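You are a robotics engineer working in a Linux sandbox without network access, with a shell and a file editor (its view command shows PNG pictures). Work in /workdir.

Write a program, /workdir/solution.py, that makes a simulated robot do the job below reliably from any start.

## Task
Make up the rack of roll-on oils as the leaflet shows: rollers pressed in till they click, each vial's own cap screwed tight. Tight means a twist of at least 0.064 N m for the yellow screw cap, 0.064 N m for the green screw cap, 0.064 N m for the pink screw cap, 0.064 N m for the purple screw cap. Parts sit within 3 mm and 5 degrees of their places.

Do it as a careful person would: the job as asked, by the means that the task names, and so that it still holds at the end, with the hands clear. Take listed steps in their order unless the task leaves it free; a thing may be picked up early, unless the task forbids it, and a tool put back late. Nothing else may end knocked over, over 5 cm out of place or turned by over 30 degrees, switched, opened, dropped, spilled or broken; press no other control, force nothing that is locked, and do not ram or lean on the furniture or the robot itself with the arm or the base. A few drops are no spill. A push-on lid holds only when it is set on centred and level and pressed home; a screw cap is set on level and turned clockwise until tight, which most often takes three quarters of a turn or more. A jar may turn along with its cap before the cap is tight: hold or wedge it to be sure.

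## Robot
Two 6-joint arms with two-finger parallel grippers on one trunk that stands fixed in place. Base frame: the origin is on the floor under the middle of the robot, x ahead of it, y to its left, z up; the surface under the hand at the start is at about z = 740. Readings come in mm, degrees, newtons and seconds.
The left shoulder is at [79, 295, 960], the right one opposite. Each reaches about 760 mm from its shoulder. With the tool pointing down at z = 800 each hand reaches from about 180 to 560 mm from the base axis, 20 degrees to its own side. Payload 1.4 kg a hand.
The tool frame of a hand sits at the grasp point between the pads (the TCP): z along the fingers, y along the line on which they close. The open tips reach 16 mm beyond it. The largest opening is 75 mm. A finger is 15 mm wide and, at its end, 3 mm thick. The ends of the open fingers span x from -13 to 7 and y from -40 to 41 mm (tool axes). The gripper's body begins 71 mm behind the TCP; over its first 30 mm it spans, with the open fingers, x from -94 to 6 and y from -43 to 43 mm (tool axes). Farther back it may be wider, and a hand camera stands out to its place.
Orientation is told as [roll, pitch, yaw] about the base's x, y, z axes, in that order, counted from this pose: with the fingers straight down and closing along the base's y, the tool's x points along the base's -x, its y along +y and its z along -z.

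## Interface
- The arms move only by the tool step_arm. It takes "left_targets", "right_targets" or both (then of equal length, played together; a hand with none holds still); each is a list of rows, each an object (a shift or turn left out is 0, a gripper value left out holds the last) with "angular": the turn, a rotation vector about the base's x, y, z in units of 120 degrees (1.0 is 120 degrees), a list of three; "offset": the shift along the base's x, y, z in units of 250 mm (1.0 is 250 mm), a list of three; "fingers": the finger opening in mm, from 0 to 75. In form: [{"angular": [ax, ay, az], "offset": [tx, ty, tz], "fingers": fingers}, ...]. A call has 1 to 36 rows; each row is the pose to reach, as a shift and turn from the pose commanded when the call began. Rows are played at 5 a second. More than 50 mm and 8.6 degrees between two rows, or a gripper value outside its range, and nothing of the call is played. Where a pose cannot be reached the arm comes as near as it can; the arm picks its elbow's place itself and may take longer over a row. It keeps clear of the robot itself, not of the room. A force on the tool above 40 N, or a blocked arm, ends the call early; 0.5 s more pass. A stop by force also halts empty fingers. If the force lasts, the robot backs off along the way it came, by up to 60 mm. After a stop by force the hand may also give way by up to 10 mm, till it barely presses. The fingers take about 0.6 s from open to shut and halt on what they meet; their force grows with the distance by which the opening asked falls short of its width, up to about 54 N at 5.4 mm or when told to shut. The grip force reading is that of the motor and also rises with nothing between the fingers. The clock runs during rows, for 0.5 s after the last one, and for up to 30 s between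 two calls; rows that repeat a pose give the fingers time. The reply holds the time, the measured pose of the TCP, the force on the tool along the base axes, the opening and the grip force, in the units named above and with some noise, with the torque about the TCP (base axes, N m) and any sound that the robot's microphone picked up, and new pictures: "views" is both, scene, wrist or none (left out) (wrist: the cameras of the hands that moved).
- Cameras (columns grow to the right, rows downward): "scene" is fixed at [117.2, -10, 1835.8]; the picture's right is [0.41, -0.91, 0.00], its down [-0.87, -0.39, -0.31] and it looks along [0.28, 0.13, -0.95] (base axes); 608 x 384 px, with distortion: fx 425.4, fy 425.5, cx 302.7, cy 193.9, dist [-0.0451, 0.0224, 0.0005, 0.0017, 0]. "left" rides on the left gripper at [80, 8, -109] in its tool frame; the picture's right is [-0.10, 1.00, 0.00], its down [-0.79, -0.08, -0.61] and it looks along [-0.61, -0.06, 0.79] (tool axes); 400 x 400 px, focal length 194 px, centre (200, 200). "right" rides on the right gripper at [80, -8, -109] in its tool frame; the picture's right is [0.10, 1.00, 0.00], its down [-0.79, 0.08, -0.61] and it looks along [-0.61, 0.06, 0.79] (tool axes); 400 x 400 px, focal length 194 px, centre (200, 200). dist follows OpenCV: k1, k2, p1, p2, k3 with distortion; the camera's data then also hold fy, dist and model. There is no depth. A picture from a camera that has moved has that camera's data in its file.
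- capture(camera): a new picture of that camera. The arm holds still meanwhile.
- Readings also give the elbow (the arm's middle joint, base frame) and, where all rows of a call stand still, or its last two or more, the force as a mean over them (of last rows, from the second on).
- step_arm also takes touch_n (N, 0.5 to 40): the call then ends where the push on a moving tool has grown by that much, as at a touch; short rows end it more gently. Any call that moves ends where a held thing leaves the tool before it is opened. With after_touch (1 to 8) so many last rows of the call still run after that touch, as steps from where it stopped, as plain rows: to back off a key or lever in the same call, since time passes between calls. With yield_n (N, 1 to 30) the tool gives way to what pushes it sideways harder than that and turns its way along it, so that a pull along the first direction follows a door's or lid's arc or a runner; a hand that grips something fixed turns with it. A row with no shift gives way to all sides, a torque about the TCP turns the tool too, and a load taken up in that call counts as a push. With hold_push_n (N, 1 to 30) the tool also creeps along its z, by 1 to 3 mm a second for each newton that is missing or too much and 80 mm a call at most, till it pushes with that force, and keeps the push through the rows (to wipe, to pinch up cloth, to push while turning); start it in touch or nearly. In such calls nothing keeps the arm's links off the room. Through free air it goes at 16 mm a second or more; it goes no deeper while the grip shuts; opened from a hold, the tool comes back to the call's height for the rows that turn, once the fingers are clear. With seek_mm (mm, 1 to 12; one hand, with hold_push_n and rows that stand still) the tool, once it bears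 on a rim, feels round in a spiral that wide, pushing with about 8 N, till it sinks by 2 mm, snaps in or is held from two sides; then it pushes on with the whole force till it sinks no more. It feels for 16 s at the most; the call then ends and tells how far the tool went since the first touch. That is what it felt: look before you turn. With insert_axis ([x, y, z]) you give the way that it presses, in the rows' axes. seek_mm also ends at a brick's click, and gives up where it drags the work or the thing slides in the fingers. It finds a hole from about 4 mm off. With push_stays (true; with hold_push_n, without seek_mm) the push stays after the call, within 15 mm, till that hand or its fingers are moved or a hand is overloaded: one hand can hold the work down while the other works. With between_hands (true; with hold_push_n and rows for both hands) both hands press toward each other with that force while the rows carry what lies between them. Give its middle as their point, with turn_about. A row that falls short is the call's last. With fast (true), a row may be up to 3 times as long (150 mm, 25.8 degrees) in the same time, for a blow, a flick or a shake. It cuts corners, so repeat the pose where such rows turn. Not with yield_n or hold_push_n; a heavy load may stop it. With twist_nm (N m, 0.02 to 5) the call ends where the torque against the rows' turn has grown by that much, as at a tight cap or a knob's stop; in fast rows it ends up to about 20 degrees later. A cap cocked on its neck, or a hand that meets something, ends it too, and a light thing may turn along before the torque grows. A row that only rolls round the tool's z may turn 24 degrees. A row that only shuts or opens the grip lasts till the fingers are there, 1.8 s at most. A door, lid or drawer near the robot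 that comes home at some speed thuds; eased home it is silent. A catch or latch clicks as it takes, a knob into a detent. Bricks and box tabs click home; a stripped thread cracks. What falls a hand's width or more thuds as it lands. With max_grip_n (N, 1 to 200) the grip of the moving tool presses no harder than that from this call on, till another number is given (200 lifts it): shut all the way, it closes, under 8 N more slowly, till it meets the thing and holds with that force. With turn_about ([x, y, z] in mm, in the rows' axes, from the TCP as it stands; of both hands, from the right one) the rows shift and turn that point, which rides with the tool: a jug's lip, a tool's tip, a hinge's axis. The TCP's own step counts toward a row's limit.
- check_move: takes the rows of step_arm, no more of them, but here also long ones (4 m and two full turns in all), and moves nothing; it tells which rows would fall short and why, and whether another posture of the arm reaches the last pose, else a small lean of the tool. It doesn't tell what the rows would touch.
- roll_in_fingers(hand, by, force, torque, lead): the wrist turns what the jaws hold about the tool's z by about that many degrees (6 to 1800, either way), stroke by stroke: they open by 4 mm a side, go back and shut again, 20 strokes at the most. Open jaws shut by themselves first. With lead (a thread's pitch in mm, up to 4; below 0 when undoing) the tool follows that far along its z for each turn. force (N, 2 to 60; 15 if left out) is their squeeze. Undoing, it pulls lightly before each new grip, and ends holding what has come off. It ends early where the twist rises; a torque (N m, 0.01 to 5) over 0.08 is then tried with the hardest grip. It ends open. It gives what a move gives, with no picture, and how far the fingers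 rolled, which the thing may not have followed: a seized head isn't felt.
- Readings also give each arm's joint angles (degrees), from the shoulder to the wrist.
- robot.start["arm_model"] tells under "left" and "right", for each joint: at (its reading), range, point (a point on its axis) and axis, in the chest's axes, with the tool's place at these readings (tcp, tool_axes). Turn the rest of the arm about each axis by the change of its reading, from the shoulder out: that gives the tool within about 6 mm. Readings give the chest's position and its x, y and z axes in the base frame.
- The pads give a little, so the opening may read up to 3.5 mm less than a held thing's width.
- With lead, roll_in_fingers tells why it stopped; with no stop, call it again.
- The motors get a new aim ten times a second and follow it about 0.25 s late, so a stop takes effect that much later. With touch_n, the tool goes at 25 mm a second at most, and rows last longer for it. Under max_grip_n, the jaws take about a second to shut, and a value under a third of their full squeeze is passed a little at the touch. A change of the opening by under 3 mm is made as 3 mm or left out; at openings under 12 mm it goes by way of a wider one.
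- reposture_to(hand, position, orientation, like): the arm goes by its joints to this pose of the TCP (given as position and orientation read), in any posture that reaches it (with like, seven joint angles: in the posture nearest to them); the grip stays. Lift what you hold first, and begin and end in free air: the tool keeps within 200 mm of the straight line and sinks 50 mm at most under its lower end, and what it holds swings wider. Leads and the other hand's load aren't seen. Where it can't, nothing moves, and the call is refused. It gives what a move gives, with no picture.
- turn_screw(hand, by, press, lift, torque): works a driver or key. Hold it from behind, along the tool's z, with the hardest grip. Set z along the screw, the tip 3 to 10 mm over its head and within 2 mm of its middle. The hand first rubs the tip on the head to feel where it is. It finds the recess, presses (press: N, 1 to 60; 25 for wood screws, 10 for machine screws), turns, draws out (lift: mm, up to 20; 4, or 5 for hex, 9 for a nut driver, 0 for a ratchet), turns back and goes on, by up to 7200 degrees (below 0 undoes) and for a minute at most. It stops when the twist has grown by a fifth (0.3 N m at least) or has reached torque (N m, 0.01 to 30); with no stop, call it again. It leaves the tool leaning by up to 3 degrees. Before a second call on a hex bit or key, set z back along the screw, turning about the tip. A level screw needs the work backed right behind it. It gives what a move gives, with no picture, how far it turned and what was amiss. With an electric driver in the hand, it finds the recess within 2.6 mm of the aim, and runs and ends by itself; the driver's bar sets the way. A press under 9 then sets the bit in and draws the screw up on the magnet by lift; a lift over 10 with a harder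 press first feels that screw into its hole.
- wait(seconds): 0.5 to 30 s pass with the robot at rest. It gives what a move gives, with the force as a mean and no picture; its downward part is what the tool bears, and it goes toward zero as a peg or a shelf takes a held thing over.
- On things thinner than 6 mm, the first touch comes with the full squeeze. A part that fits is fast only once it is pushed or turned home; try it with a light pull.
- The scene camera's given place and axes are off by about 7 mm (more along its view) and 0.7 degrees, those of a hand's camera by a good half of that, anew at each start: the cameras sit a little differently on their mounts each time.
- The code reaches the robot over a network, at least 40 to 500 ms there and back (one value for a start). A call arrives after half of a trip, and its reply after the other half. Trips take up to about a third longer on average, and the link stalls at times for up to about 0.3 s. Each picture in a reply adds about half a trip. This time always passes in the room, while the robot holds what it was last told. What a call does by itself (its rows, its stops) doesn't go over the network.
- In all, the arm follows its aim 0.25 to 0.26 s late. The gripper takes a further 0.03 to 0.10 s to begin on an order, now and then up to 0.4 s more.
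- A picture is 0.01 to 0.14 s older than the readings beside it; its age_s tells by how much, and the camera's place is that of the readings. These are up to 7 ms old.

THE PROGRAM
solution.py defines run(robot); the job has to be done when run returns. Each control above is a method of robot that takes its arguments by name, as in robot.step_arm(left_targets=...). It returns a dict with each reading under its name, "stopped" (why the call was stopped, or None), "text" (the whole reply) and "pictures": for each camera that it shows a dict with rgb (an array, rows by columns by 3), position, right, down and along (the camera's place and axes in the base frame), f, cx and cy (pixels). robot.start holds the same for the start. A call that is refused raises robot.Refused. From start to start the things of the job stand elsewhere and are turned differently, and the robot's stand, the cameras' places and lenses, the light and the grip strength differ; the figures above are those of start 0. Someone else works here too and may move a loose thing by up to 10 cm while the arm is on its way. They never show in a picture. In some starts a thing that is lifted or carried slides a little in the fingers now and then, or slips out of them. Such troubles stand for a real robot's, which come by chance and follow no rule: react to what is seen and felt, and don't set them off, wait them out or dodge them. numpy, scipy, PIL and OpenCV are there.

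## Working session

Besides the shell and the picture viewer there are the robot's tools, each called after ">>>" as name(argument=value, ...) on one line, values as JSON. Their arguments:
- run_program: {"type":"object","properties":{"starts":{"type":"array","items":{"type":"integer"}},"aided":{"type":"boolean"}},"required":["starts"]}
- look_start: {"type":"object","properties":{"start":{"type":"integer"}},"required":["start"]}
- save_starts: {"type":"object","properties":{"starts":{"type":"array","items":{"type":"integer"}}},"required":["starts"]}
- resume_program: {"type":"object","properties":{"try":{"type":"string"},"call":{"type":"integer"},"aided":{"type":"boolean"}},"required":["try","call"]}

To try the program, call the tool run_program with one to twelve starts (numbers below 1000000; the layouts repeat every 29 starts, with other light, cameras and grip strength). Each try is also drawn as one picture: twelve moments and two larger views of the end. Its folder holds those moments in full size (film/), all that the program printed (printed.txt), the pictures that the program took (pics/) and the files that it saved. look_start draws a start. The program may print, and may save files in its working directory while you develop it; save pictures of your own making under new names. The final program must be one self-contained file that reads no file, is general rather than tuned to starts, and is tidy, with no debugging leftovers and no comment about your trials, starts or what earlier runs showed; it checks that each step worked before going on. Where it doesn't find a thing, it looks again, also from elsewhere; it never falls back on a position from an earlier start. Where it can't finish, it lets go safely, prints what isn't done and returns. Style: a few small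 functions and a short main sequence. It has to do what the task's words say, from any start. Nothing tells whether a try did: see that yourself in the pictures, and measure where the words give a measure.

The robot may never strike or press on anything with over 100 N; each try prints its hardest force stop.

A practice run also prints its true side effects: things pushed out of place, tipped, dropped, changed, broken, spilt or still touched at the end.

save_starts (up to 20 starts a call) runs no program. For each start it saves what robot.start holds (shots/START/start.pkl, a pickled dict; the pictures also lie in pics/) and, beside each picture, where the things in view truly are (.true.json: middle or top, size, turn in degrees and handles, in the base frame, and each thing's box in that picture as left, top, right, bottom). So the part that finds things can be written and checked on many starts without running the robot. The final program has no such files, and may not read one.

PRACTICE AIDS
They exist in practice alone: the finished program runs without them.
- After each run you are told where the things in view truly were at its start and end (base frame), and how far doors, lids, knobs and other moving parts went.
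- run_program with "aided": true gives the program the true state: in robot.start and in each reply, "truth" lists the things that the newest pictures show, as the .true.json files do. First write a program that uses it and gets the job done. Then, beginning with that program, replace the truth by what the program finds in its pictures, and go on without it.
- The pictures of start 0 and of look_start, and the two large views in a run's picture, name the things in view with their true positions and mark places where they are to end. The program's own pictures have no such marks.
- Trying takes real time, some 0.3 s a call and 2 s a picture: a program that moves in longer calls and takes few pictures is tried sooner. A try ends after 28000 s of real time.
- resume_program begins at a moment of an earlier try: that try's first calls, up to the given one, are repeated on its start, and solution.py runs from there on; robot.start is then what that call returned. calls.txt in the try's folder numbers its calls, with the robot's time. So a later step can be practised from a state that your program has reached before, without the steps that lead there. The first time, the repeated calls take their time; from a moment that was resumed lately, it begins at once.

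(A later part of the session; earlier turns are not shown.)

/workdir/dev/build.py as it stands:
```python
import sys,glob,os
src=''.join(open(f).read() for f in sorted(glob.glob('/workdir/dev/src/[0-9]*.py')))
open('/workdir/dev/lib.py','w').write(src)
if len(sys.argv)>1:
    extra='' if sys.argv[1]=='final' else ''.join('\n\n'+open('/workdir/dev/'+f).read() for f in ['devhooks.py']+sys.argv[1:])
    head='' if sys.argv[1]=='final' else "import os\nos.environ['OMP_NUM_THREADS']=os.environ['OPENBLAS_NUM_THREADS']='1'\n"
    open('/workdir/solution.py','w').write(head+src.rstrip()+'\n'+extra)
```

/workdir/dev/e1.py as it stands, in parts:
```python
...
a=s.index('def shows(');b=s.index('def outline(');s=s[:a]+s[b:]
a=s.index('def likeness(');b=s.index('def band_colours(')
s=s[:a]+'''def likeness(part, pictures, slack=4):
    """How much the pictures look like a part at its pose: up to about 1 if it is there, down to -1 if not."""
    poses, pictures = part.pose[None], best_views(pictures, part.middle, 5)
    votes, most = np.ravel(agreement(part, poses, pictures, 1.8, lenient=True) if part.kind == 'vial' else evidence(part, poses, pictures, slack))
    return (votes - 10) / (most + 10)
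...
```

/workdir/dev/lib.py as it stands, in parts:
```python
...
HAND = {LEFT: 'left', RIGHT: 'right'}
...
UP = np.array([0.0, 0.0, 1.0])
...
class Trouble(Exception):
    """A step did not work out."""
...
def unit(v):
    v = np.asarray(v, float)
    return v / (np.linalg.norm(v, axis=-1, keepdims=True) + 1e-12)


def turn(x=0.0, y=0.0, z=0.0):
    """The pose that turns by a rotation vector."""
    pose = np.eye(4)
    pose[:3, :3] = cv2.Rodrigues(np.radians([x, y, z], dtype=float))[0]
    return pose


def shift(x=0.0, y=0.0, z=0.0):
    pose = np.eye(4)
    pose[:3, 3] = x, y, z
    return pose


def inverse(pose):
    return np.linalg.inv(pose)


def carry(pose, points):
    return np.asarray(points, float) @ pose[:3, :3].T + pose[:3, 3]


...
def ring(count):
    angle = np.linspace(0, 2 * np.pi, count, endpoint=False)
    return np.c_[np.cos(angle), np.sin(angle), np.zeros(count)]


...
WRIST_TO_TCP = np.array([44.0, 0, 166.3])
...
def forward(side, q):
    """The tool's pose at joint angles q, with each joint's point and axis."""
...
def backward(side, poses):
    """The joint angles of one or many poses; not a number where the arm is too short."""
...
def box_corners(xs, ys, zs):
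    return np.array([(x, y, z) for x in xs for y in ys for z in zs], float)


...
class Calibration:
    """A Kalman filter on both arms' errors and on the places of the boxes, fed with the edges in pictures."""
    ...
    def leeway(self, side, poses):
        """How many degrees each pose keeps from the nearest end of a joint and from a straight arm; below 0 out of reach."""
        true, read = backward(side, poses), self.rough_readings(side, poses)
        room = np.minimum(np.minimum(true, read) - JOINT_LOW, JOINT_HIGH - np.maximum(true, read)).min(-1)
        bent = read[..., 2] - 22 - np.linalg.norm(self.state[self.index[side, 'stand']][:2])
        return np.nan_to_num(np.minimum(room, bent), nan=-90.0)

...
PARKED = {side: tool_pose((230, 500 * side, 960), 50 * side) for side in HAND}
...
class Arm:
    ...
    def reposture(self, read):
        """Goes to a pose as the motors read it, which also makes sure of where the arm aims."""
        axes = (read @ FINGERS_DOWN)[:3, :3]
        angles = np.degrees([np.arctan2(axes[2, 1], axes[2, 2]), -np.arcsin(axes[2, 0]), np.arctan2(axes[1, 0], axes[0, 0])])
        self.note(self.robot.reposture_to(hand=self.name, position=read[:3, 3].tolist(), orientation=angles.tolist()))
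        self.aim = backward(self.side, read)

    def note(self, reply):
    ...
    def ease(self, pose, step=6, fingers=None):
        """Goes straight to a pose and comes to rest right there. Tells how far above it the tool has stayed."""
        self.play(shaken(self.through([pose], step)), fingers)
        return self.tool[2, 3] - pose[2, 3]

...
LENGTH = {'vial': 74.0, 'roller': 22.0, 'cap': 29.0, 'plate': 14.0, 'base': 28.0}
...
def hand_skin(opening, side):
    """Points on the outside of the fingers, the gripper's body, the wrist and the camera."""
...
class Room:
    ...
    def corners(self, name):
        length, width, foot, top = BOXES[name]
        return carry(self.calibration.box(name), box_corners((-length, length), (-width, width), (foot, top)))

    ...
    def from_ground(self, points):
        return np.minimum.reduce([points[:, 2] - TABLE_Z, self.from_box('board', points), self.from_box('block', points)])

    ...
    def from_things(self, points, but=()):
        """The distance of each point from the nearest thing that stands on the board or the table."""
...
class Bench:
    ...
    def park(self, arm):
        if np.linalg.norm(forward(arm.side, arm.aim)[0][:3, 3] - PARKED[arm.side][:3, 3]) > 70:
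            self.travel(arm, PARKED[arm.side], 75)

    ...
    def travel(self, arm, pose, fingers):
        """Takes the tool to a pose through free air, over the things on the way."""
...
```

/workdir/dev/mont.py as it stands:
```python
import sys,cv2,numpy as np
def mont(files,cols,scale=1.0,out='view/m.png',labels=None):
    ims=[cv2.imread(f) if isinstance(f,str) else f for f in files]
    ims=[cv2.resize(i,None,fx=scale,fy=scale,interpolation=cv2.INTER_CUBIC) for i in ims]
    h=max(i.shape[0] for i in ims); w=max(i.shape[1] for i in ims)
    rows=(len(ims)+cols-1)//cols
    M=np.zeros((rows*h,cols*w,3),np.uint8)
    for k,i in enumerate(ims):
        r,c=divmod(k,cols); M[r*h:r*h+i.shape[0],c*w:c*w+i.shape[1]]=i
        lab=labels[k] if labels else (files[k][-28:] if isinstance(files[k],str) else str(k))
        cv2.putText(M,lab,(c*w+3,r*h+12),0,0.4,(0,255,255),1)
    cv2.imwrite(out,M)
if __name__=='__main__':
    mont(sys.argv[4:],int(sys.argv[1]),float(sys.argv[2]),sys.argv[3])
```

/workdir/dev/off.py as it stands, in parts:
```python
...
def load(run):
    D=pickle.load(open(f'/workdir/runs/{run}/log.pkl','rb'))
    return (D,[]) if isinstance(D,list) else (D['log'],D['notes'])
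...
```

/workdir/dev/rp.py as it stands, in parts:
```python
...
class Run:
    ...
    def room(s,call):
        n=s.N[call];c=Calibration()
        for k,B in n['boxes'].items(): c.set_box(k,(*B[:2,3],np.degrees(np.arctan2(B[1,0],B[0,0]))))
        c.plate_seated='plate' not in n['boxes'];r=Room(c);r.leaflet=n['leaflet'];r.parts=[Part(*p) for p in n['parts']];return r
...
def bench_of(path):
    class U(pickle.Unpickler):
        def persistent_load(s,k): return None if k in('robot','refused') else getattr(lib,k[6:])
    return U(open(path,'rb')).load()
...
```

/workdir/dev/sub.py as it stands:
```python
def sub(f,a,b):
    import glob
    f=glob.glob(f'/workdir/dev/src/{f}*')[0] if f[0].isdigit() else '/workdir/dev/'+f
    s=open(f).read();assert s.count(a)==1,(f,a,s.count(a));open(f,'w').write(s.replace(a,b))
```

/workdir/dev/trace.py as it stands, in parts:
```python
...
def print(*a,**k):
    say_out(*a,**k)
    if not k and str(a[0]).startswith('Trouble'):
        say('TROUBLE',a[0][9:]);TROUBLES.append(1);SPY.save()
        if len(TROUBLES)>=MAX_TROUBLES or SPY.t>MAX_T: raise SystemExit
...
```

View /workdir/runs/033_start93/film.png

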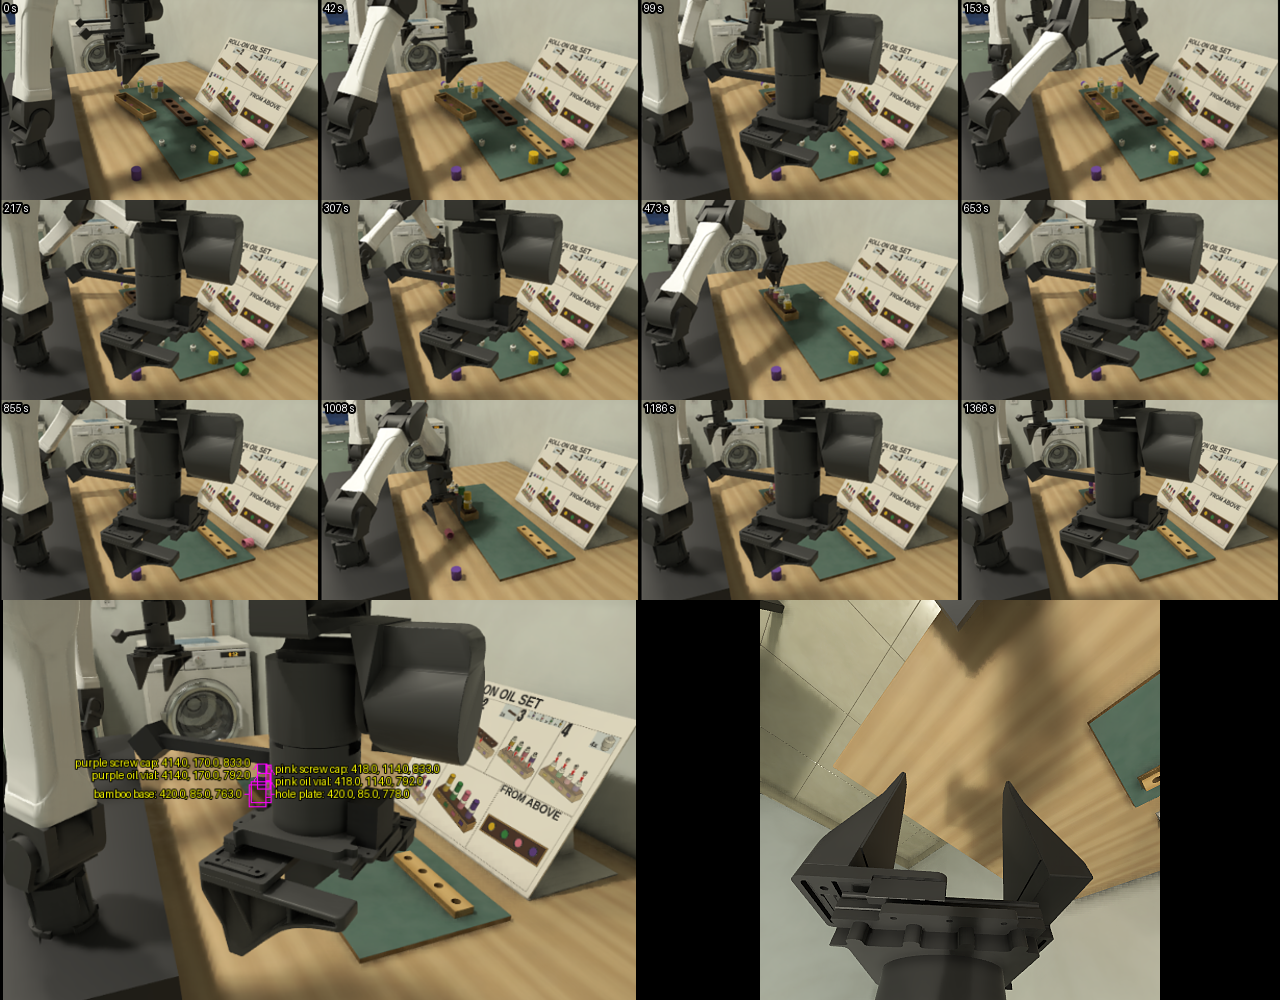

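```bash
cd /workdir/dev; cat > t80.py <<'E'
from rp import *
for name,look,call in (('033_start94',428,430),('032_start56',165,167),('033_start56',343,345)):
    R=Run(name);b=bench_of(glob.glob(R.dir+'/cp_*_fit_rolleryellow.pkl')[0]);room=R.room(look)
    c=b.calibration
    o=R.o(call);q=np.delete(o['left_joint angles'],2);print(name,o['left_joint angles'],o['left_ft_force'],o['left_wrist_torque'])
    tool=c.tool(1,np.array(q));print(tool[:3,3].round(1))
    sk=hand_skin(28.8,1);P=carry(tool,sk)
    g=room.from_ground(P);t=room.from_things(P);far=np.flatnonzero(sk[:,2]<-30)
    for i in np.argsort(g)[:3]: print(' g',sk[i].round(),P[i].round(),g[i].round(1))
    for i in far[np.argsort(t[far])[:4]]: print(' t',sk[i].round(),P[i].round(),t[i].round(1))
    for p in room.parts:
        if p.seat is not None and p.kind!='cap':
            top=carry(inverse(tool),carry(p.pose,UP*LENGTH[p.kind]));print('   ',p.name,top.round())
    print('   base corners',carry(inverse(tool),room.corners('base')[1::2]).round().tolist())
E
python3 t80.py; grep -n "met something" -B3 ../runs/032_start36/trace.txt | cut -c1-150
```

```text
033_start94 [27.9, 55.9, 0.0, 84.9, 49.3, 53.7, 69.9] [-0.8, -0.1, 1.0] [-0.02, -0.07, 0.02]
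[343.7   0.3 772.7]
 g [-96. -46. -48.] [453.  39. 762.] 13.0
 g [-8. 16. 17.] [331.  10. 753.] 13.2
 g [-8. 14. 17.] [333.   8. 753.] 13.3
 t [-94. -45. -68.] [459.  47. 780.] 14.0
 t [ -94.  -45. -100.] [471.  60. 806.] 16.1
 t [-94. -38. -68.] [454.  51. 779.] 18.8
 t [-96. -46. -48.] [453.  39. 762.] 19.3
    yellow vial [-160.   10. -176.]
    green vial [-129.  -30. -152.]
    pink vial [ -98.  -70. -128.]
    purple vial [ -67. -110. -104.]
    roller [ -90.  -71. -140.]
    roller [-121.  -31. -164.]
    roller [-152.    9. -188.]
   base corners [[-191.0, 58.0, -138.0], [-226.0, 19.0, -159.0], [-59.0, -112.0, -36.0], [-94.0, -151.0, -57.0]]
032_start56 [30.5, 53.7, 0.0, 91.8, 42.3, 59.2, 73.5] [0.4, 0.1, 0.8] [0.03, -0.06, 0.02]
[335.1  10.  763.1]
 g [-96. -46. -48.] [443.  51. 749.] -0.2
 g [-8. 16. 17.] [322.  19. 744.] 4.4
 g [-8. 14. 17.] [323.  18. 744.] 4.4
 t [ -94.  -45. -100.] [462.  72. 793.] 11.2
 t [-94. -45. -68.] [450.  59. 766.] 20.8
 t [-94. -38. -68.] [445.  63. 766.] 25.6
 t [-96. -46. -48.] [443.  51. 749.] 26.8
    yellow vial [-119.  -41. -162.]
    green vial [ -87.  -81. -139.]
    purple vial [ -23. -160.  -93.]
    pink vial [ -55. -121. -116.]
   base corners [[-152.0, 5.0, -122.0], [-185.0, -35.0, -144.0], [-16.0, -165.0, -24.0], [-49.0, -204.0, -47.0]]
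033_start56 [20.6, 66.7, 0.0, 56.3, 11.5, 75.6, -14.8] [-2.0, 1.1, 1.1] [0.02, -0.02, -0.03]
[650.6  57.6 776.7]
 g [  7. -16.  17.] [644.  41. 760.] 10.7
 g [  7. -14.  17.] [646.  42. 760.] 10.7
 g [ 7. 14. 17.] [666.  63. 760.] 10.8
 t [ 108.   -6. -119.] [532. 166. 784.] 17.4
 t [  96.   -7. -128.] [532. 164. 799.] 20.8
 t [ 92.  -8. -99.] [549. 147. 781.] 23.2
 t [  80.   -9. -108.] [550. 145. 796.] 25.9
    yellow vial [  68.  -67. -143.]
    green vial [  40. -107. -115.]
    purple vial [ -15. -187.  -60.]
    pink vial [  13. -147.  -88.]
    roller [  30. -107. -125.]
    roller [  58.  -67. -153.]
   base corners [[136.0, -61.0, -138.0], [108.0, -22.0, -109.0], [19.0, -232.0, -21.0], [-9.0, -193.0, 8.0]]
221- 357   809   locate roller [320.   1. 748.] T90 | true T90 err [-0.2 -0.9  0.4] q 0.29
222- 359   815     ease [328.6   8.9 759.5] off [ 8.7 -5.3 11.3] [-1.4 -2.3 -0.1]
223- 359   815   pick opening 29.2
224: 359   815 TROUBLE the fingers met something on their way to the roller.
```

```bash
cd /workdir/dev; cat off.py | head -40; ls ../runs/033_start93/film | head -20; cat > t83.py <<'E'
from off import *
import json
ims=[]
for n in (0,3,7):
    S=pickle.load(open(f'../shots/{n}/start.pkl','rb'));p=S['pictures']['scene'];im=cv2.resize(p['rgb'][...,::-1],None,fx=4,fy=4,interpolation=cv2.INTER_CUBIC)
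    im=(255*(im/255)**.55).astype('u1')
    C=np.eye(4);C[:3,:3]=np.c_[p['right'],p['down'],p['along']];C[:3,3]=p['position']
    for side in HAND:
        q=np.delete(S[HAND[side]+'_joint angles'],2);T,J=forward(side,np.array(q));o,a=J[4];a=a*side
        u=unit(np.cross(a,UP));v=np.cross(a,u)
        def px(P):
            s=carry(inverse(C),P);return (s[:,:2]/s[:,2:]*p['f']+(p['cx'],p['cy']))*4+1.5
        c=px(o[None])[0]
        for d in (0,40,90):
            for x,y in px(o+a*d+34*(ring(16)[:,:1]*u+ring(16)[:,1:2]*v)): cv2.circle(im,(int(x),int(y)),1,(0,255,255),-1)
        ims.append(cv2.getRectSubPix(im,(420,420),(float(c[0]),float(c[1]))))
cv2.imwrite('../view/a.png',np.vstack([np.hstack(ims[0::2]),np.hstack(ims[1::2])]))
E
python3 t83.py
```

```text
import os;os.environ['OMP_NUM_THREADS']=os.environ['OPENBLAS_NUM_THREADS']='1'
from lib import *
import pickle,time,lib,sys
from mont import mont
np.set_printoptions(precision=2,suppress=True,linewidth=170)
def readq(o,side):
    h=HAND[side];r,p,y=o[h+'_orientation'];return backward(side,shift(*o[h+'_position'])@turn(z=y)@turn(y=p)@turn(x=r)@FINGERS_DOWN)
def load(run):
    D=pickle.load(open(f'/workdir/runs/{run}/log.pkl','rb'))
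    return (D,[]) if isinstance(D,list) else (D['log'],D['notes'])
def pictures(L):
    pics=[];cast={1:None,-1:None};last=None
    for i,e in enumerate(L):
        if 'left_position' in e['o']: last=e['o']
        for side,h in HAND.items():
            if h in e['o'].get('pictures',{}):
                pics.append(Picture(side,e['o']['pictures'][h]['rgb'],readq(last,side),last[h+'_grip_width'],cast[side]));cast[side]=pics[-1].cast;pics[-1].call=i
    return pics
def truth(L):
    d={}
    for e in L:
        for t in e['o'].get('truth',[]):d.setdefault((t['name'],tuple(np.round(np.array(t['centre'])/8))),t)
    return list(d.values())
def big(p,s): return cv2.resize(p.rgb[...,::-1].astype(np.uint8),None,fx=s,fy=s,interpolation=cv2.INTER_CUBIC)
def dots(im,uv,s,col=(255,0,255),r=12):
    for u in uv.reshape(-1,2):
        if np.abs(u).max()<1000:cv2.circle(im,tuple(np.round(((u+.5)*s-.5)*16).astype(int)),r,col,-1,cv2.LINE_AA,4)
def survey(n):
    D=pickle.load(open('/workdir/dev/survey.pkl','rb'))[n];L,N=load(f'012_start{n}');P=pictures(L)[2:]
    c=Calibration();c.state,c.covariance,c.last_q=D['state'];c.boxes=set(BOXES)
    for p,(t,cam) in zip(P,D['cams']):p.place(t,cam)
    room=Room(c);room.leaflet=D['leaf'];room.parts=[]
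    T=[dict(t,kind=k,colour=t['name'].split()[0] if k!='roller' else 'white',mid=carry(D['W'],t['centre']),yaw=t['yaw']+np.degrees(np.arctan2(D['W'][1,0],D['W'][0,0]))) for t in D['T'] for k,key in (('vial','vial'),('cap','cap'),('roller','roller insert')) if key in t['name']]
    return c,room,P,T
STARTS=(58,61,62,64,65,66,69,74,75,78,82,85)
def cropat(p,pt,mm=45,size=130):
    uv=project(p.camera,pt).ravel();d=(pt-p.camera[:3,3])@p.camera[:3,2];s=size/(2*mm*FOCAL/d)
    M=np.array([[s,0,size/2-s*uv[0]],[0,s,size/2-s*uv[1]]]);return cv2.warpAffine(p.rgb[...,::-1].astype(np.uint8),M,(size,size),flags=cv2.INTER_CUBIC),M
def nearest(P,pt,n):
    ok=[p for p in P if sample(p.free,project(p.camera,pt[None]))[0]>.99 and (np.abs(project(p.camera,pt)-200)<188).all()]
00_0s.png
01_42s.png
02_99s.png
03_153s.png
04_217s.png
05_307s.png
06_473s.png
07_653s.png
08_855s.png
09_1008s.png
10_1186s.png
11_1366s.png
```

View /workdir/view/a.png

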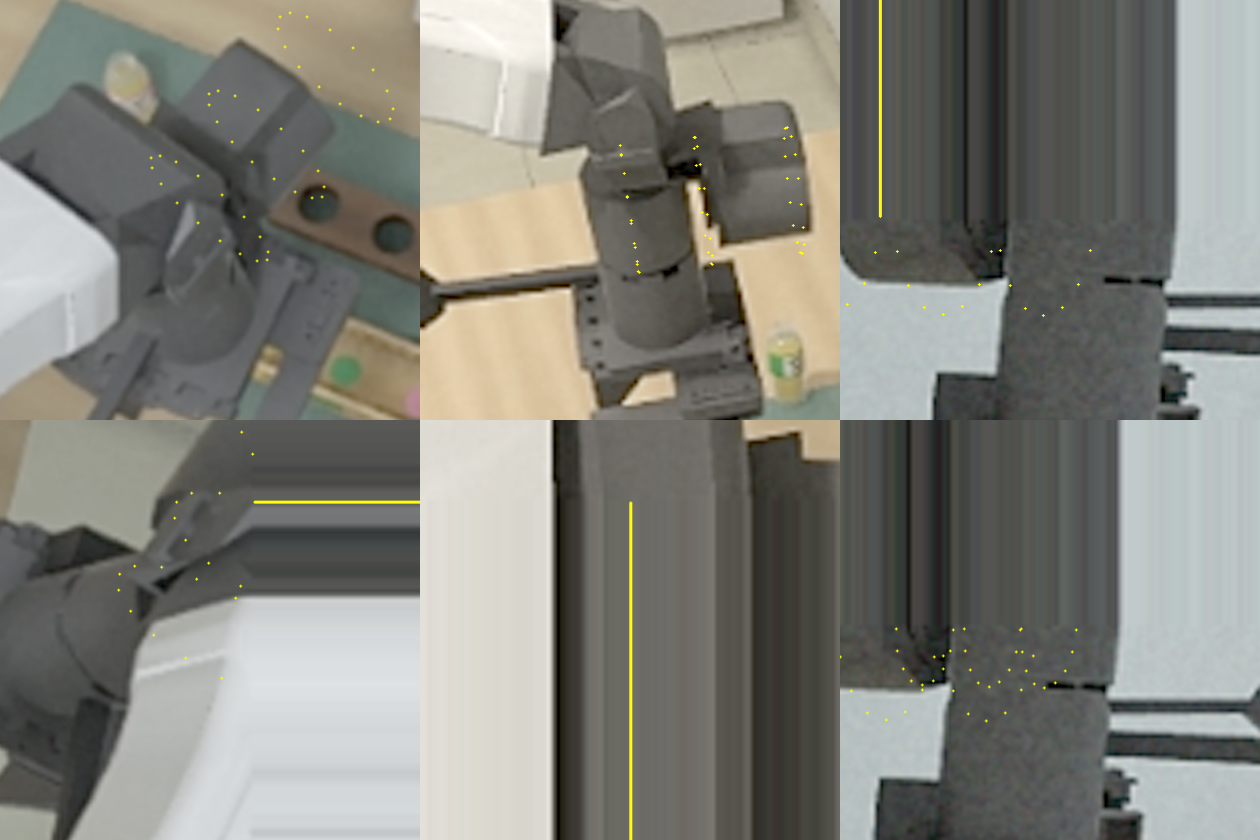

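```bash
cd /workdir/dev; python3 - <<'E'
from sub import sub
sub('60_',"heel = box_corners((-96,), (-46, 0, 46), (-48,))","heel = box_corners((-94,), (-45, 0, 45), (-52, -115))")
sub('60_','''def outside(excess):''','''def motor_skin():
    """Points on the motor that stands out from the wrist, in the frame that wrist_frames gives."""
    return np.concatenate([carry(turn(y=90), ring(12) * 33) - (out, 0, 0) for out in (44, 60, 76, 93)])


def wrist_frames(side, tools):
    """For each pose of the tool, the frame of the wrist ahead of its last joint."""
    spins = [turn(z=side * angle) for angle in np.nan_to_num(backward(side, tools)[:, 5])]
    return tools @ shift(*-WRIST_TO_TCP) @ np.reshape(spins, (-1, 4, 4))


def outside(excess):''')
sub('60_','''                self.from_things(points, but).reshape(len(poses), len(skin)).min(1))
''','''                self.from_things(points, but).reshape(len(poses), len(skin)).min(1))

    def hand_gaps(self, side, tools, opening, but=()):
        """The same for the hand and the wrist at poses of the tool."""
        return np.minimum(self.gaps(tools, hand_skin(opening, side), but), self.gaps(wrist_frames(side, tools), motor_skin()))
''')
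sub('68_',"room.gaps(tools[tried], hand_skin(opening, side), but)","room.hand_gaps(side, tools[tried], opening, but)")
sub('68_',"np.minimum(*room.gaps(tools, hand_skin(75, hand))) > 25","room.hand_gaps(hand, tools, 75).min(0) > 25")
sub('70_',"np.minimum(*self.room.gaps(views, hand_skin(75, arm.side)))","self.room.hand_gaps(arm.side, views, 75).min(0)")
sub('70_','''        skin, but = hand_skin(max(arm.opening, fingers or 0), arm.side), ()
        if self.load and self.load.arm is arm:
            skin, but = np.concatenate([skin, carry(self.load.hold, self.load.part.skin())]), (self.load.part,)
        best = None
''','''        carried, best = (self.load.part,) if self.load and self.load.arm is arm else (), None
''')
sub('70_','''            gaps = np.minimum(*self.room.gaps(tools, skin, but))
''','''            gaps = self.room.hand_gaps(arm.side, tools, max(arm.opening, fingers or 0), carried).min(0)
            if carried:
                gaps = np.min([gaps, *self.room.gaps(tools @ self.load.hold, self.load.part.skin(), carried)], 0)
''')
E
python3 build.py; cat >> t80.py <<'E'
    W=wrist_frames(1,tool[None])[0];T,J=forward(1,backward(1,tool));print('   axis',-W[:3,0],J[4],W[:3,3],'motor gap',room.gaps(W[None],motor_skin()))
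T,J=forward(-1,np.array([10,20,80,60,70,50.]));print(-wrist_frames(-1,T[None])[0][:3,0],J[4][1])
E
sed -i 's/^T,J=forward(-1/T,J=forward(-1/' t80.py; python3 t80.py | grep -A1 "axis\|^\[.*\] \["
```

```text
   axis [ 0.87 -0.48 -0.15] [[433.19  94.05 885.84]
 [  0.87  -0.48  -0.15]] [433.19  94.05 885.84] motor gap (array([90.74]), array([-0.8]))
--
   axis [ 0.87 -0.46 -0.19] [[427.4  102.65 874.85]
 [  0.87  -0.46  -0.19]] [427.4  102.65 874.85] motor gap (array([76.]), array([-4.]))
--
   axis [ 0.7  -0.24  0.67] [[588.5  118.52 925.03]
 [  0.7   -0.24   0.67]] [588.5  118.52 925.03] motor gap (array([181.73]), array([188.69]))
[0.93 0.16 0.34] [-0.93 -0.16 -0.34]
```

```bash
cd /workdir/dev; (OMP_NUM_THREADS=1 python3 t28.py "range(0,29,2)" > /tmp/t28a.txt 2>&1 &) ; cat > t84.py <<'E'
import re,glob,os,numpy as np
rows=[]
for d in sorted(glob.glob('/workdir/runs/03[123]_start*')):
    L=open(d+'/trace.txt').read().split('\n')
    for k,l in enumerate(L):
        if 'pick opening' not in l: continue
        j=max(i for i in range(k) if ' ease ' in L[i])
        v=np.array([float(x) for x in re.findall(r'-?\d+\.?\d*',L[j].split('ease')[1])]);aim,off=v[:3],v[3:6]
        pl=[x for x in L[:k] if ' plan ' in x][-1];side=1 if ' left ' in pl else -1
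        rows.append((np.hypot(aim[0]-60,aim[1]-300*side),*off,os.path.basename(d),L[j].split()[0],pl[16:50]))
A=np.array([r[:4] for r in rows])
for lo in range(200,750,50):
    m=(A[:,0]>=lo)&(A[:,0]<lo+50)
    if m.any(): print(lo,m.sum(),'dz mean %.1f sd %.1f'%(A[m,3].mean(),A[m,3].std()),np.percentile(A[m,3],[0,5,95,100]).round(1),'xy max',np.hypot(A[m,1],A[m,2]).max().round(1))
for r in sorted(rows,key=lambda r:-r[3])[:24]: print(round(r[0]),*r[1:])
E
python3 t84.py; OMP_NUM_THREADS=1 python3 t28.py "range(1,29,2)" > /tmp/t28b.txt 2>&1; sleep 30;  cat /tmp/t28a.txt /tmp/t28b.txt | sort -n | cut -c1-330 | grep ":"
```

```text
200 3 dz mean -0.0 sd 0.4 [-0.4 -0.4  0.4  0.5] xy max 0.6
250 58 dz mean -0.2 sd 0.5 [-1.2 -1.   0.6  0.9] xy max 2.1
300 105 dz mean -0.2 sd 0.6 [-1.8 -1.3  0.7  1.2] xy max 1.9
350 127 dz mean 0.2 sd 1.9 [-2.  -1.1  3.1 13.5] xy max 15.2
400 103 dz mean 0.1 sd 0.7 [-1.9 -1.3  1.1  1.6] xy max 1.9
450 136 dz mean 0.0 sd 0.9 [-1.9 -1.2  1.4  3.3] xy max 2.5
500 76 dz mean 0.2 sd 1.2 [-4.2 -1.9  2.   2.6] xy max 2.8
550 93 dz mean 0.2 sd 1.3 [-2.9 -2.   2.1  3.2] xy max 1.9
600 43 dz mean -0.0 sd 1.4 [-3.1 -2.4  2.5  3.9] xy max 2.0
650 15 dz mean 0.0 sd 1.2 [-2.2 -1.6  2.2  2.6] xy max 2.3
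398 13.0 -7.8 13.5 033_start94 430 roller left lean 55 cost 0  -> [38
396 8.7 -5.3 11.3 032_start36 359 roller left lean 55 cost 0  -> [38
395 6.4 -3.2 4.2 032_start56 259 roller left lean 55 cost 0  -> [38
396 4.1 -1.2 4.0 032_start56 167 roller left lean 55 cost 0  -> [ 3
396 4.5 -2.1 3.9 032_start56 216 roller left lean 55 cost 0  -> [ 3
637 0.9 -0.5 3.9 033_start56 345 roller left lean 45 cost 0  -> [ 3
395 2.4 -2.0 3.6 032_start56 369 roller left lean 55 cost 0  -> [ 3
499 1.0 -2.3 3.3 033_start104 344 roller left lean 140 cost 2  -> [3
587 1.6 -0.8 3.2 032_start64 467 pink cap right lean 120 cost 1  ->
395 2.7 -0.7 3.1 033_start114 352 roller left lean 55 cost 0  -> [ 3
395 4.0 -1.5 3.0 032_start56 418 roller left lean 55 cost 0  -> [ 3
629 1.1 -0.2 2.7 031_start20 432 roller right lean 50 cost 0  -> [3
524 1.0 -0.3 2.6 031_start33 44 plate left lean 15 cost 0  -> goal
651 1.3 -0.2 2.6 032_start36 319 roller left lean 46.25 cost 1 loos
637 1.5 -0.2 2.6 032_start56 458 roller left lean 45 cost 0  -> [ 3
504 0.4 -1.2 2.5 033_start56 202 roller left lean -90 cost 0  -> [3
395 2.7 1.4 2.4 031_start25 410 roller right lean 55 cost 0  -> [3
396 2.7 -1.8 2.4 031_start56 863 roller left lean 55 cost 0  -> [ 3
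395 1.4 -0.4 2.4 032_start56 302 roller left lean 55 cost 0  -> [32
589 0.3 -0.6 2.4 032_start57 159 roller right lean 35 cost 0  -> [ 
560 1.3 -0.8 2.2 031_start19 236 roller right lean 25 cost 0  -> go
549 0.4 -1.3 2.2 031_start21 44 plate left lean 20 cost 0  -> goal
572 -0.2 -0.4 2.1 031_start33 562 pink cap left lean 25 cost 0  -> g
498 -0.2 0.2 2.1 032_start32 44 plate left lean 10 cost 0  -> goal
3 37 roller[668, -8]T90: l-40(3,0,2) l10(0,0,0)|roller[668, -8]T90: l140(6,1,2) r-40(1,0,2) l10(0,0,0)
4 38 roller[514, 10]T135: r140(3,0,2) l-40(1,0,2) l10(0,0,0)
7 28 roller[692, 125]T90: l43.75L(3,0,1) r80(0,1,0) r55(1,0,0) l10(0,0,0)
11 34 pink vial[677, 344]T90: l35L(0,0,0) l100(0,0,1) r60(1,0,1) l10(0,0,0)|roller[507, -224]T90: r55(6,0,0) l10(0,0,0)
16 22 roller[601, -164]T90: r-40(3,1,2) l10(0,0,0)
17 29 roller[697, 121]T135: l45.0L(0,0,0) l140(0,0,2) r55(3,0,0) l10(0,0,0)
20 65 roller[339, -58]T90: r40.0L(0,0,1) l-80(0,0,0) l-40(0,0,2) l10(0,0,0)|roller[339, -58]T90: r40.0L(0,0,1) l100(0,0,0) r55(2,0,0) l10(0,0,0)
24 17 pink cap[564, -253]T0: r20(0,0,0) sweep108@20
25 10 pink cap[475, -150]T0: r20(0,0,0) sweep108@20
27 23 pink cap[661, -308]T0: r30(0,0,0) sweep108@20
```

```bash
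cd /workdir/dev; python3 - <<'E'
import pickle,numpy as np,glob
A=np.array([[*S['left_position'],*S['right_position'],S['left_orientation'][2],S['right_orientation'][2]] for S in (pickle.load(open(f,'rb')) for f in glob.glob('../shots/*/start.pkl'))])
print(len(A),A.min(0),A.max(0))
E
cat audit.py; python3 -m pyflakes lib.py; awk 'length>135' lib.py | wc -l;  awk 'length>120' lib.py | wc -l
```

```text
40 [ 2.208e+02  5.260e+01  9.665e+02  2.378e+02 -4.904e+02  9.654e+02
 -2.000e-01 -3.000e-01] [ 3.7190e+02  5.0780e+02  1.0281e+03  3.4650e+02 -9.0300e+01  1.0232e+03
  4.0000e-01  3.0000e-01]
from rp import *
import re
for d in sorted(glob.glob('../runs/'+sys.argv[1]+'_start*')):
    if not os.path.exists(d+'/log.pkl'): continue
    R=Run(os.path.basename(d));out=[];lines=open(d+'/trace.txt').read().splitlines()
    L=[(int(l.split()[0]),re.search(r'seated (\w+) cap',l)[1]) for l in lines if re.search(r'seated \w+ cap',l)]
    first=[int(l.split()[0]) for l in lines if 'STEP screw_cap' in l];Z={}
    for c in sorted(R.N):
        if first and first[0]<=c<=first[0]+20:
            for t in R.truth(c):
                if 'insert' in t['name'] and t['centre'][2]>800: Z.setdefault(round(t['centre'][1]/28),t['centre'][2])
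    for col in COLOURS:
        C=[c for c,k in L if k==col]
        if len(C)<2: continue
        def rel(calls):
            for c in calls:
                if c not in R.N: continue
                T=R.truth(c);a=[t for t in T if t['name']==col+' screw cap'];b=[t for t in T if t['name']==col+' oil vial']
                if a and b: return a[0]['yaw']-b[0]['yaw'],a[0]['centre'][2]
        a,b=rel(range(C[0],C[0]+6)),rel(range(C[-1],C[-1]+90))
        out.append(None if a is None or b is None else (round((a[0]-b[0])%360+360),round(a[1]-b[1])))
    print(d.split('start')[1],out,[int(z) for z in Z.values()])
10
73
python3.13: No module named pyflakes
```

```bash
cd /workdir/dev; python3 - <<'E'
from sub import sub
sub('70_','''        if arm.ease(tool) > 3.5:
            raise Trouble(f'the fingers met something on their way to the {part.name}')
''','''        high = arm.ease(tool)
        if 2 < high < 6:
            high = arm.ease(shift(z=-high) @ tool) - high
        if high > 3.5:
            raise Trouble(f'the fingers met something on their way to the {part.name}')
''')
sub('50_','''        self.cast, self.heard = None, ''
        self.reposture(PARKED[side])
''','''        self.cast, self.heard = None, ''
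        self.note(robot.start)
        self.home = self.tool
        self.reposture(PARKED[side])
''')
sub('70_','''        """Brings both hands clear and empty."""''','''        """Brings both hands, empty, back to where they began."""''')
sub('70_','''                for arm in self.arms.values():
                    self.park(arm)
                return
''','''                for arm in self.arms.values():
                    self.park(arm)
                for arm in self.arms.values():
                    self.travel(arm, arm.home, 75)
                return
''')
E
python3 build.py; cat > unused.py <<'E'
import ast,re,collections
s=open('lib.py').read();T=ast.parse(s);words=collections.Counter(re.findall(r'[A-Za-z_]\w*',s))
for n in ast.walk(T):
    names=[]
    if isinstance(n,(ast.FunctionDef,ast.ClassDef)): names=[n.name]
    if isinstance(n,ast.Name) and isinstance(n.ctx,ast.Store): names=[n.id]
    if isinstance(n,ast.Attribute) and isinstance(n.ctx,ast.Store): names=[n.attr]
    if isinstance(n,ast.alias): names=[n.asname or n.name]
    for k in names:
        if words[k]<2: print('unused',k)
for f in ast.walk(T):
    if isinstance(f,ast.FunctionDef):
        loads={n.id for n in ast.walk(f) if isinstance(n,ast.Name) and isinstance(n.ctx,ast.Load)}
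        st={n.id for n in ast.walk(f) if isinstance(n,ast.Name) and isinstance(n.ctx,ast.Store)}|{a.arg for a in f.args.args}
        u=st-loads-{'_','self'}
        if u: print(f.name,u)
        if f.end_lineno-f.lineno>21: print('long',f.name,f.end_lineno-f.lineno)
E
python3 unused.py; python3 - <<'E'
from lib import *
print(wrist_frames(1,np.zeros((0,4,4))).shape)
import pickle
S=pickle.load(open('../shots/3/start.pkl','rb'));print([k for k in S if k not in('pictures',)])
c=Calibration()
for n in range(29):
    S=pickle.load(open(f'../shots/{n}/start.pkl','rb'))
    for side in HAND:
        q=np.delete(S[HAND[side]+'_joint angles'],2);l=c.leeway(side,c.tool(side,q))
        if l<25: print(n,side,l,q)
E
```

```text
long routes 22
long best_sweep 24
long screw_cap 22
long __init__ 22
long approach 23
(0, 4, 4)
['stopped', 'text', 'time_s', 'left_position', 'left_orientation', 'left_ft_force', 'left_wrist_torque', 'left_grip_width', 'left_grip_force', 'left_joint angles', 'left_elbow', 'right_position', 'right_orientation', 'right_ft_force', 'right_wrist_torque', 'right_grip_width', 'right_grip_force', 'right_joint angles', 'right_elbow', 'chest position', 'chest axes', 'arm_model']
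0 1 13.504978890146702 [13.2  8.7 97.2 74.5 89.5 13.1]
0 -1 9.00294443678402 [-20.8   5.9  95.3  79.   90.8 -20.8]
1 1 15.692491464891802 [-34.6   4.8 102.3  72.3  90.8 -34.2]
1 -1 12.001003974856403 [32.7 18.7 85.4 76.  90.  32.5]
2 1 13.692788225750476 [30.2 14.1 91.1 74.3 90.3 30.1]
2 -1 15.499245676677532 [-31.3   5.1 102.3  72.5  90.9 -31.2]
3 1 14.801353228223817 [  6.6   0.8 106.1  73.2  90.5   6.6]
3 -1 15.79569990727154 [-21.1   6.  101.5  72.2  90.9 -20.9]
4 1 9.697029798242426 [ 8.8  3.6 97.9 78.3 90.2  8.9]
4 -1 15.001467599048937 [-22.2   5.6 101.5  73.   90.1 -22.2]
5 1 11.412020997646465 [44.7 18.2 86.  76.6 89.8 44.5]
5 -1 15.301415789483002 [-40.2   4.4 102.9  72.7  90.7 -40.1]
6 1 12.403939551553904 [31.1 16.2 88.5 75.6 90.4 31.2]
6 -1 13.50187731410503 [15.4 12.5 93.2 74.5 89.7 15.4]
7 1 2.7046762919526657 [27.7 10.9 84.1 85.3 89.8 27.7]
7 -1 3.4927365490514006 [-29.9   5.4  89.5  84.5  90.7 -29.8]
8 1 12.60303897565639 [17.9 16.2 88.7 75.4 89.8 18. ]
8 -1 12.615288044466382 [29.9 13.9 91.8 75.4 89.8 29.6]
9 1 1.302216352937819 [24.6  5.7 87.7 86.7 89.8 24.6]
9 -1 5.292595382105986 [-29.3   5.2  91.5  82.7  90.7 -29.2]
10 1 4.505307110078718 [11.4  7.3 89.6 83.5 89.7 11.4]
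10 -1 15.601398621361511 [-21.9   5.7 102.   72.4  90.8 -21.8]
11 1 11.915703068193977 [17.9 16.2 88.9 76.1 90.  17.9]
11 -1 10.99331871781682 [-24.5   5.5  97.   77.   90.8 -24.4]
12 1 14.193424214692868 [15.4 12.6 93.2 73.8 89.8 15.6]
12 -1 15.89347264031251 [-28.7   4.8 102.6  72.1  90.6 -28.5]
13 1 13.198920642490151 [17.  14.7 90.5 74.8 89.7 17. ]
13 -1 15.300155588083783 [-25.2   6.2 101.1  72.7  90.6 -25.1]
14 1 13.90279731827016 [28.1 10.7 95.4 74.1 90.2 27.9]
14 -1 9.897954836508234 [-28.6   4.7  97.   78.1  90.7 -28.6]
15 1 13.016848062848908 [28.3 11.2 95.  75.  90.4 28.2]
15 -1 15.693656524949887 [-31.8   5.1 102.1  72.3  90.9 -31.6]
16 1 15.597637237448623 [-28.    4.9 102.5  72.4  90.7 -28. ]
16 -1 14.099173168624318 [14.3 10.9 95.2 73.9 89.8 14.3]
17 1 13.59625692819543 [15.6 12.7 92.7 74.4 90.3 15.6]
17 -1 8.693711145754762 [-27.9   5.   95.2  79.3  90.9 -27.8]
18 1 8.597650717955133 [26.   6.8 93.6 79.4 90.1 25.8]
18 -1 15.994583612190851 [-25.2   5.4 102.2  72.   90.8 -25.1]
19 1 13.09748202517919 [17.2 15.1 89.9 74.9 89.5 17.3]
19 -1 15.596087731649973 [-26.2   5.2 102.1  72.4  90.7 -26.2]
20 1 1.899032740895251 [29.2 13.  80.8 86.1 89.7 28.9]
20 -1 15.698084696939432 [-34.    4.6 102.9  72.3  90.7 -33.9]
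21 1 13.101172032884634 [30.4 14.9 90.3 74.9 90.2 30.5]
21 -1 3.2935445574575937 [-37.6   5.   89.7  84.7  90.7 -37.5]
22 1 14.799479437022143 [ 11.2   6.7 100.1  73.2  90.4  11.2]
22 -1 15.304322022062692 [-23.3   5.5 102.1  72.7  90.6 -23.4]
23 1 10.99397508959126 [15.9 21.5 81.2 77.  90.3 16. ]
23 -1 14.298545856158938 [27.8 10.5 95.7 73.7 89.6 27.9]
24 1 15.300340422517536 [-26.5   5.1 102.2  72.7  90.7 -26.5]
24 -1 6.492188321829346 [-39.8   4.2  93.6  81.5  90.8 -39.8]
25 1 9.200094301994852 [28.6 11.9 89.3 78.8 89.7 28.7]
25 -1 12.296770781572235 [32.5 18.5 85.6 75.7 89.7 32.6]
26 1 8.395866963379348 [-35.8   4.4  95.6  79.6  90.7 -35.6]
26 -1 3.191420227680908 [-30.4   5.2  89.3  84.8  90.7 -30.3]
27 1 15.493563489223135 [-30.9   5.5 101.5  72.5  90.9 -30.8]
27 -1 15.792605272985739 [-35.8   4.5 102.7  72.2  90.8 -35.5]
28 1 12.303884725113349 [31.7 17.2 87.4 75.7 90.3 31.8]
28 -1 3.4034703109216053 [25.5  6.7 88.9 84.6 89.7 25.3]
```

```bash
cd /workdir/dev; python3 - <<'E'
from sub import sub
sub('50_',"self.home = self.tool","self.home = self.q")
sub('70_',"self.travel(arm, arm.home, 75)","self.travel(arm, self.calibration.tool(arm.side, arm.home), 75)")
E
python3 build.py trace.py; rm -rf src_034; cp -r src src_034
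python3 -c "print([(n,n%29) for n in (123,143,116,117,118,121,124,125,126,128,129,130)])"
```

```text
[(123, 7), (143, 27), (116, 0), (117, 1), (118, 2), (121, 5), (124, 8), (125, 9), (126, 10), (128, 12), (129, 13), (130, 14)]
```

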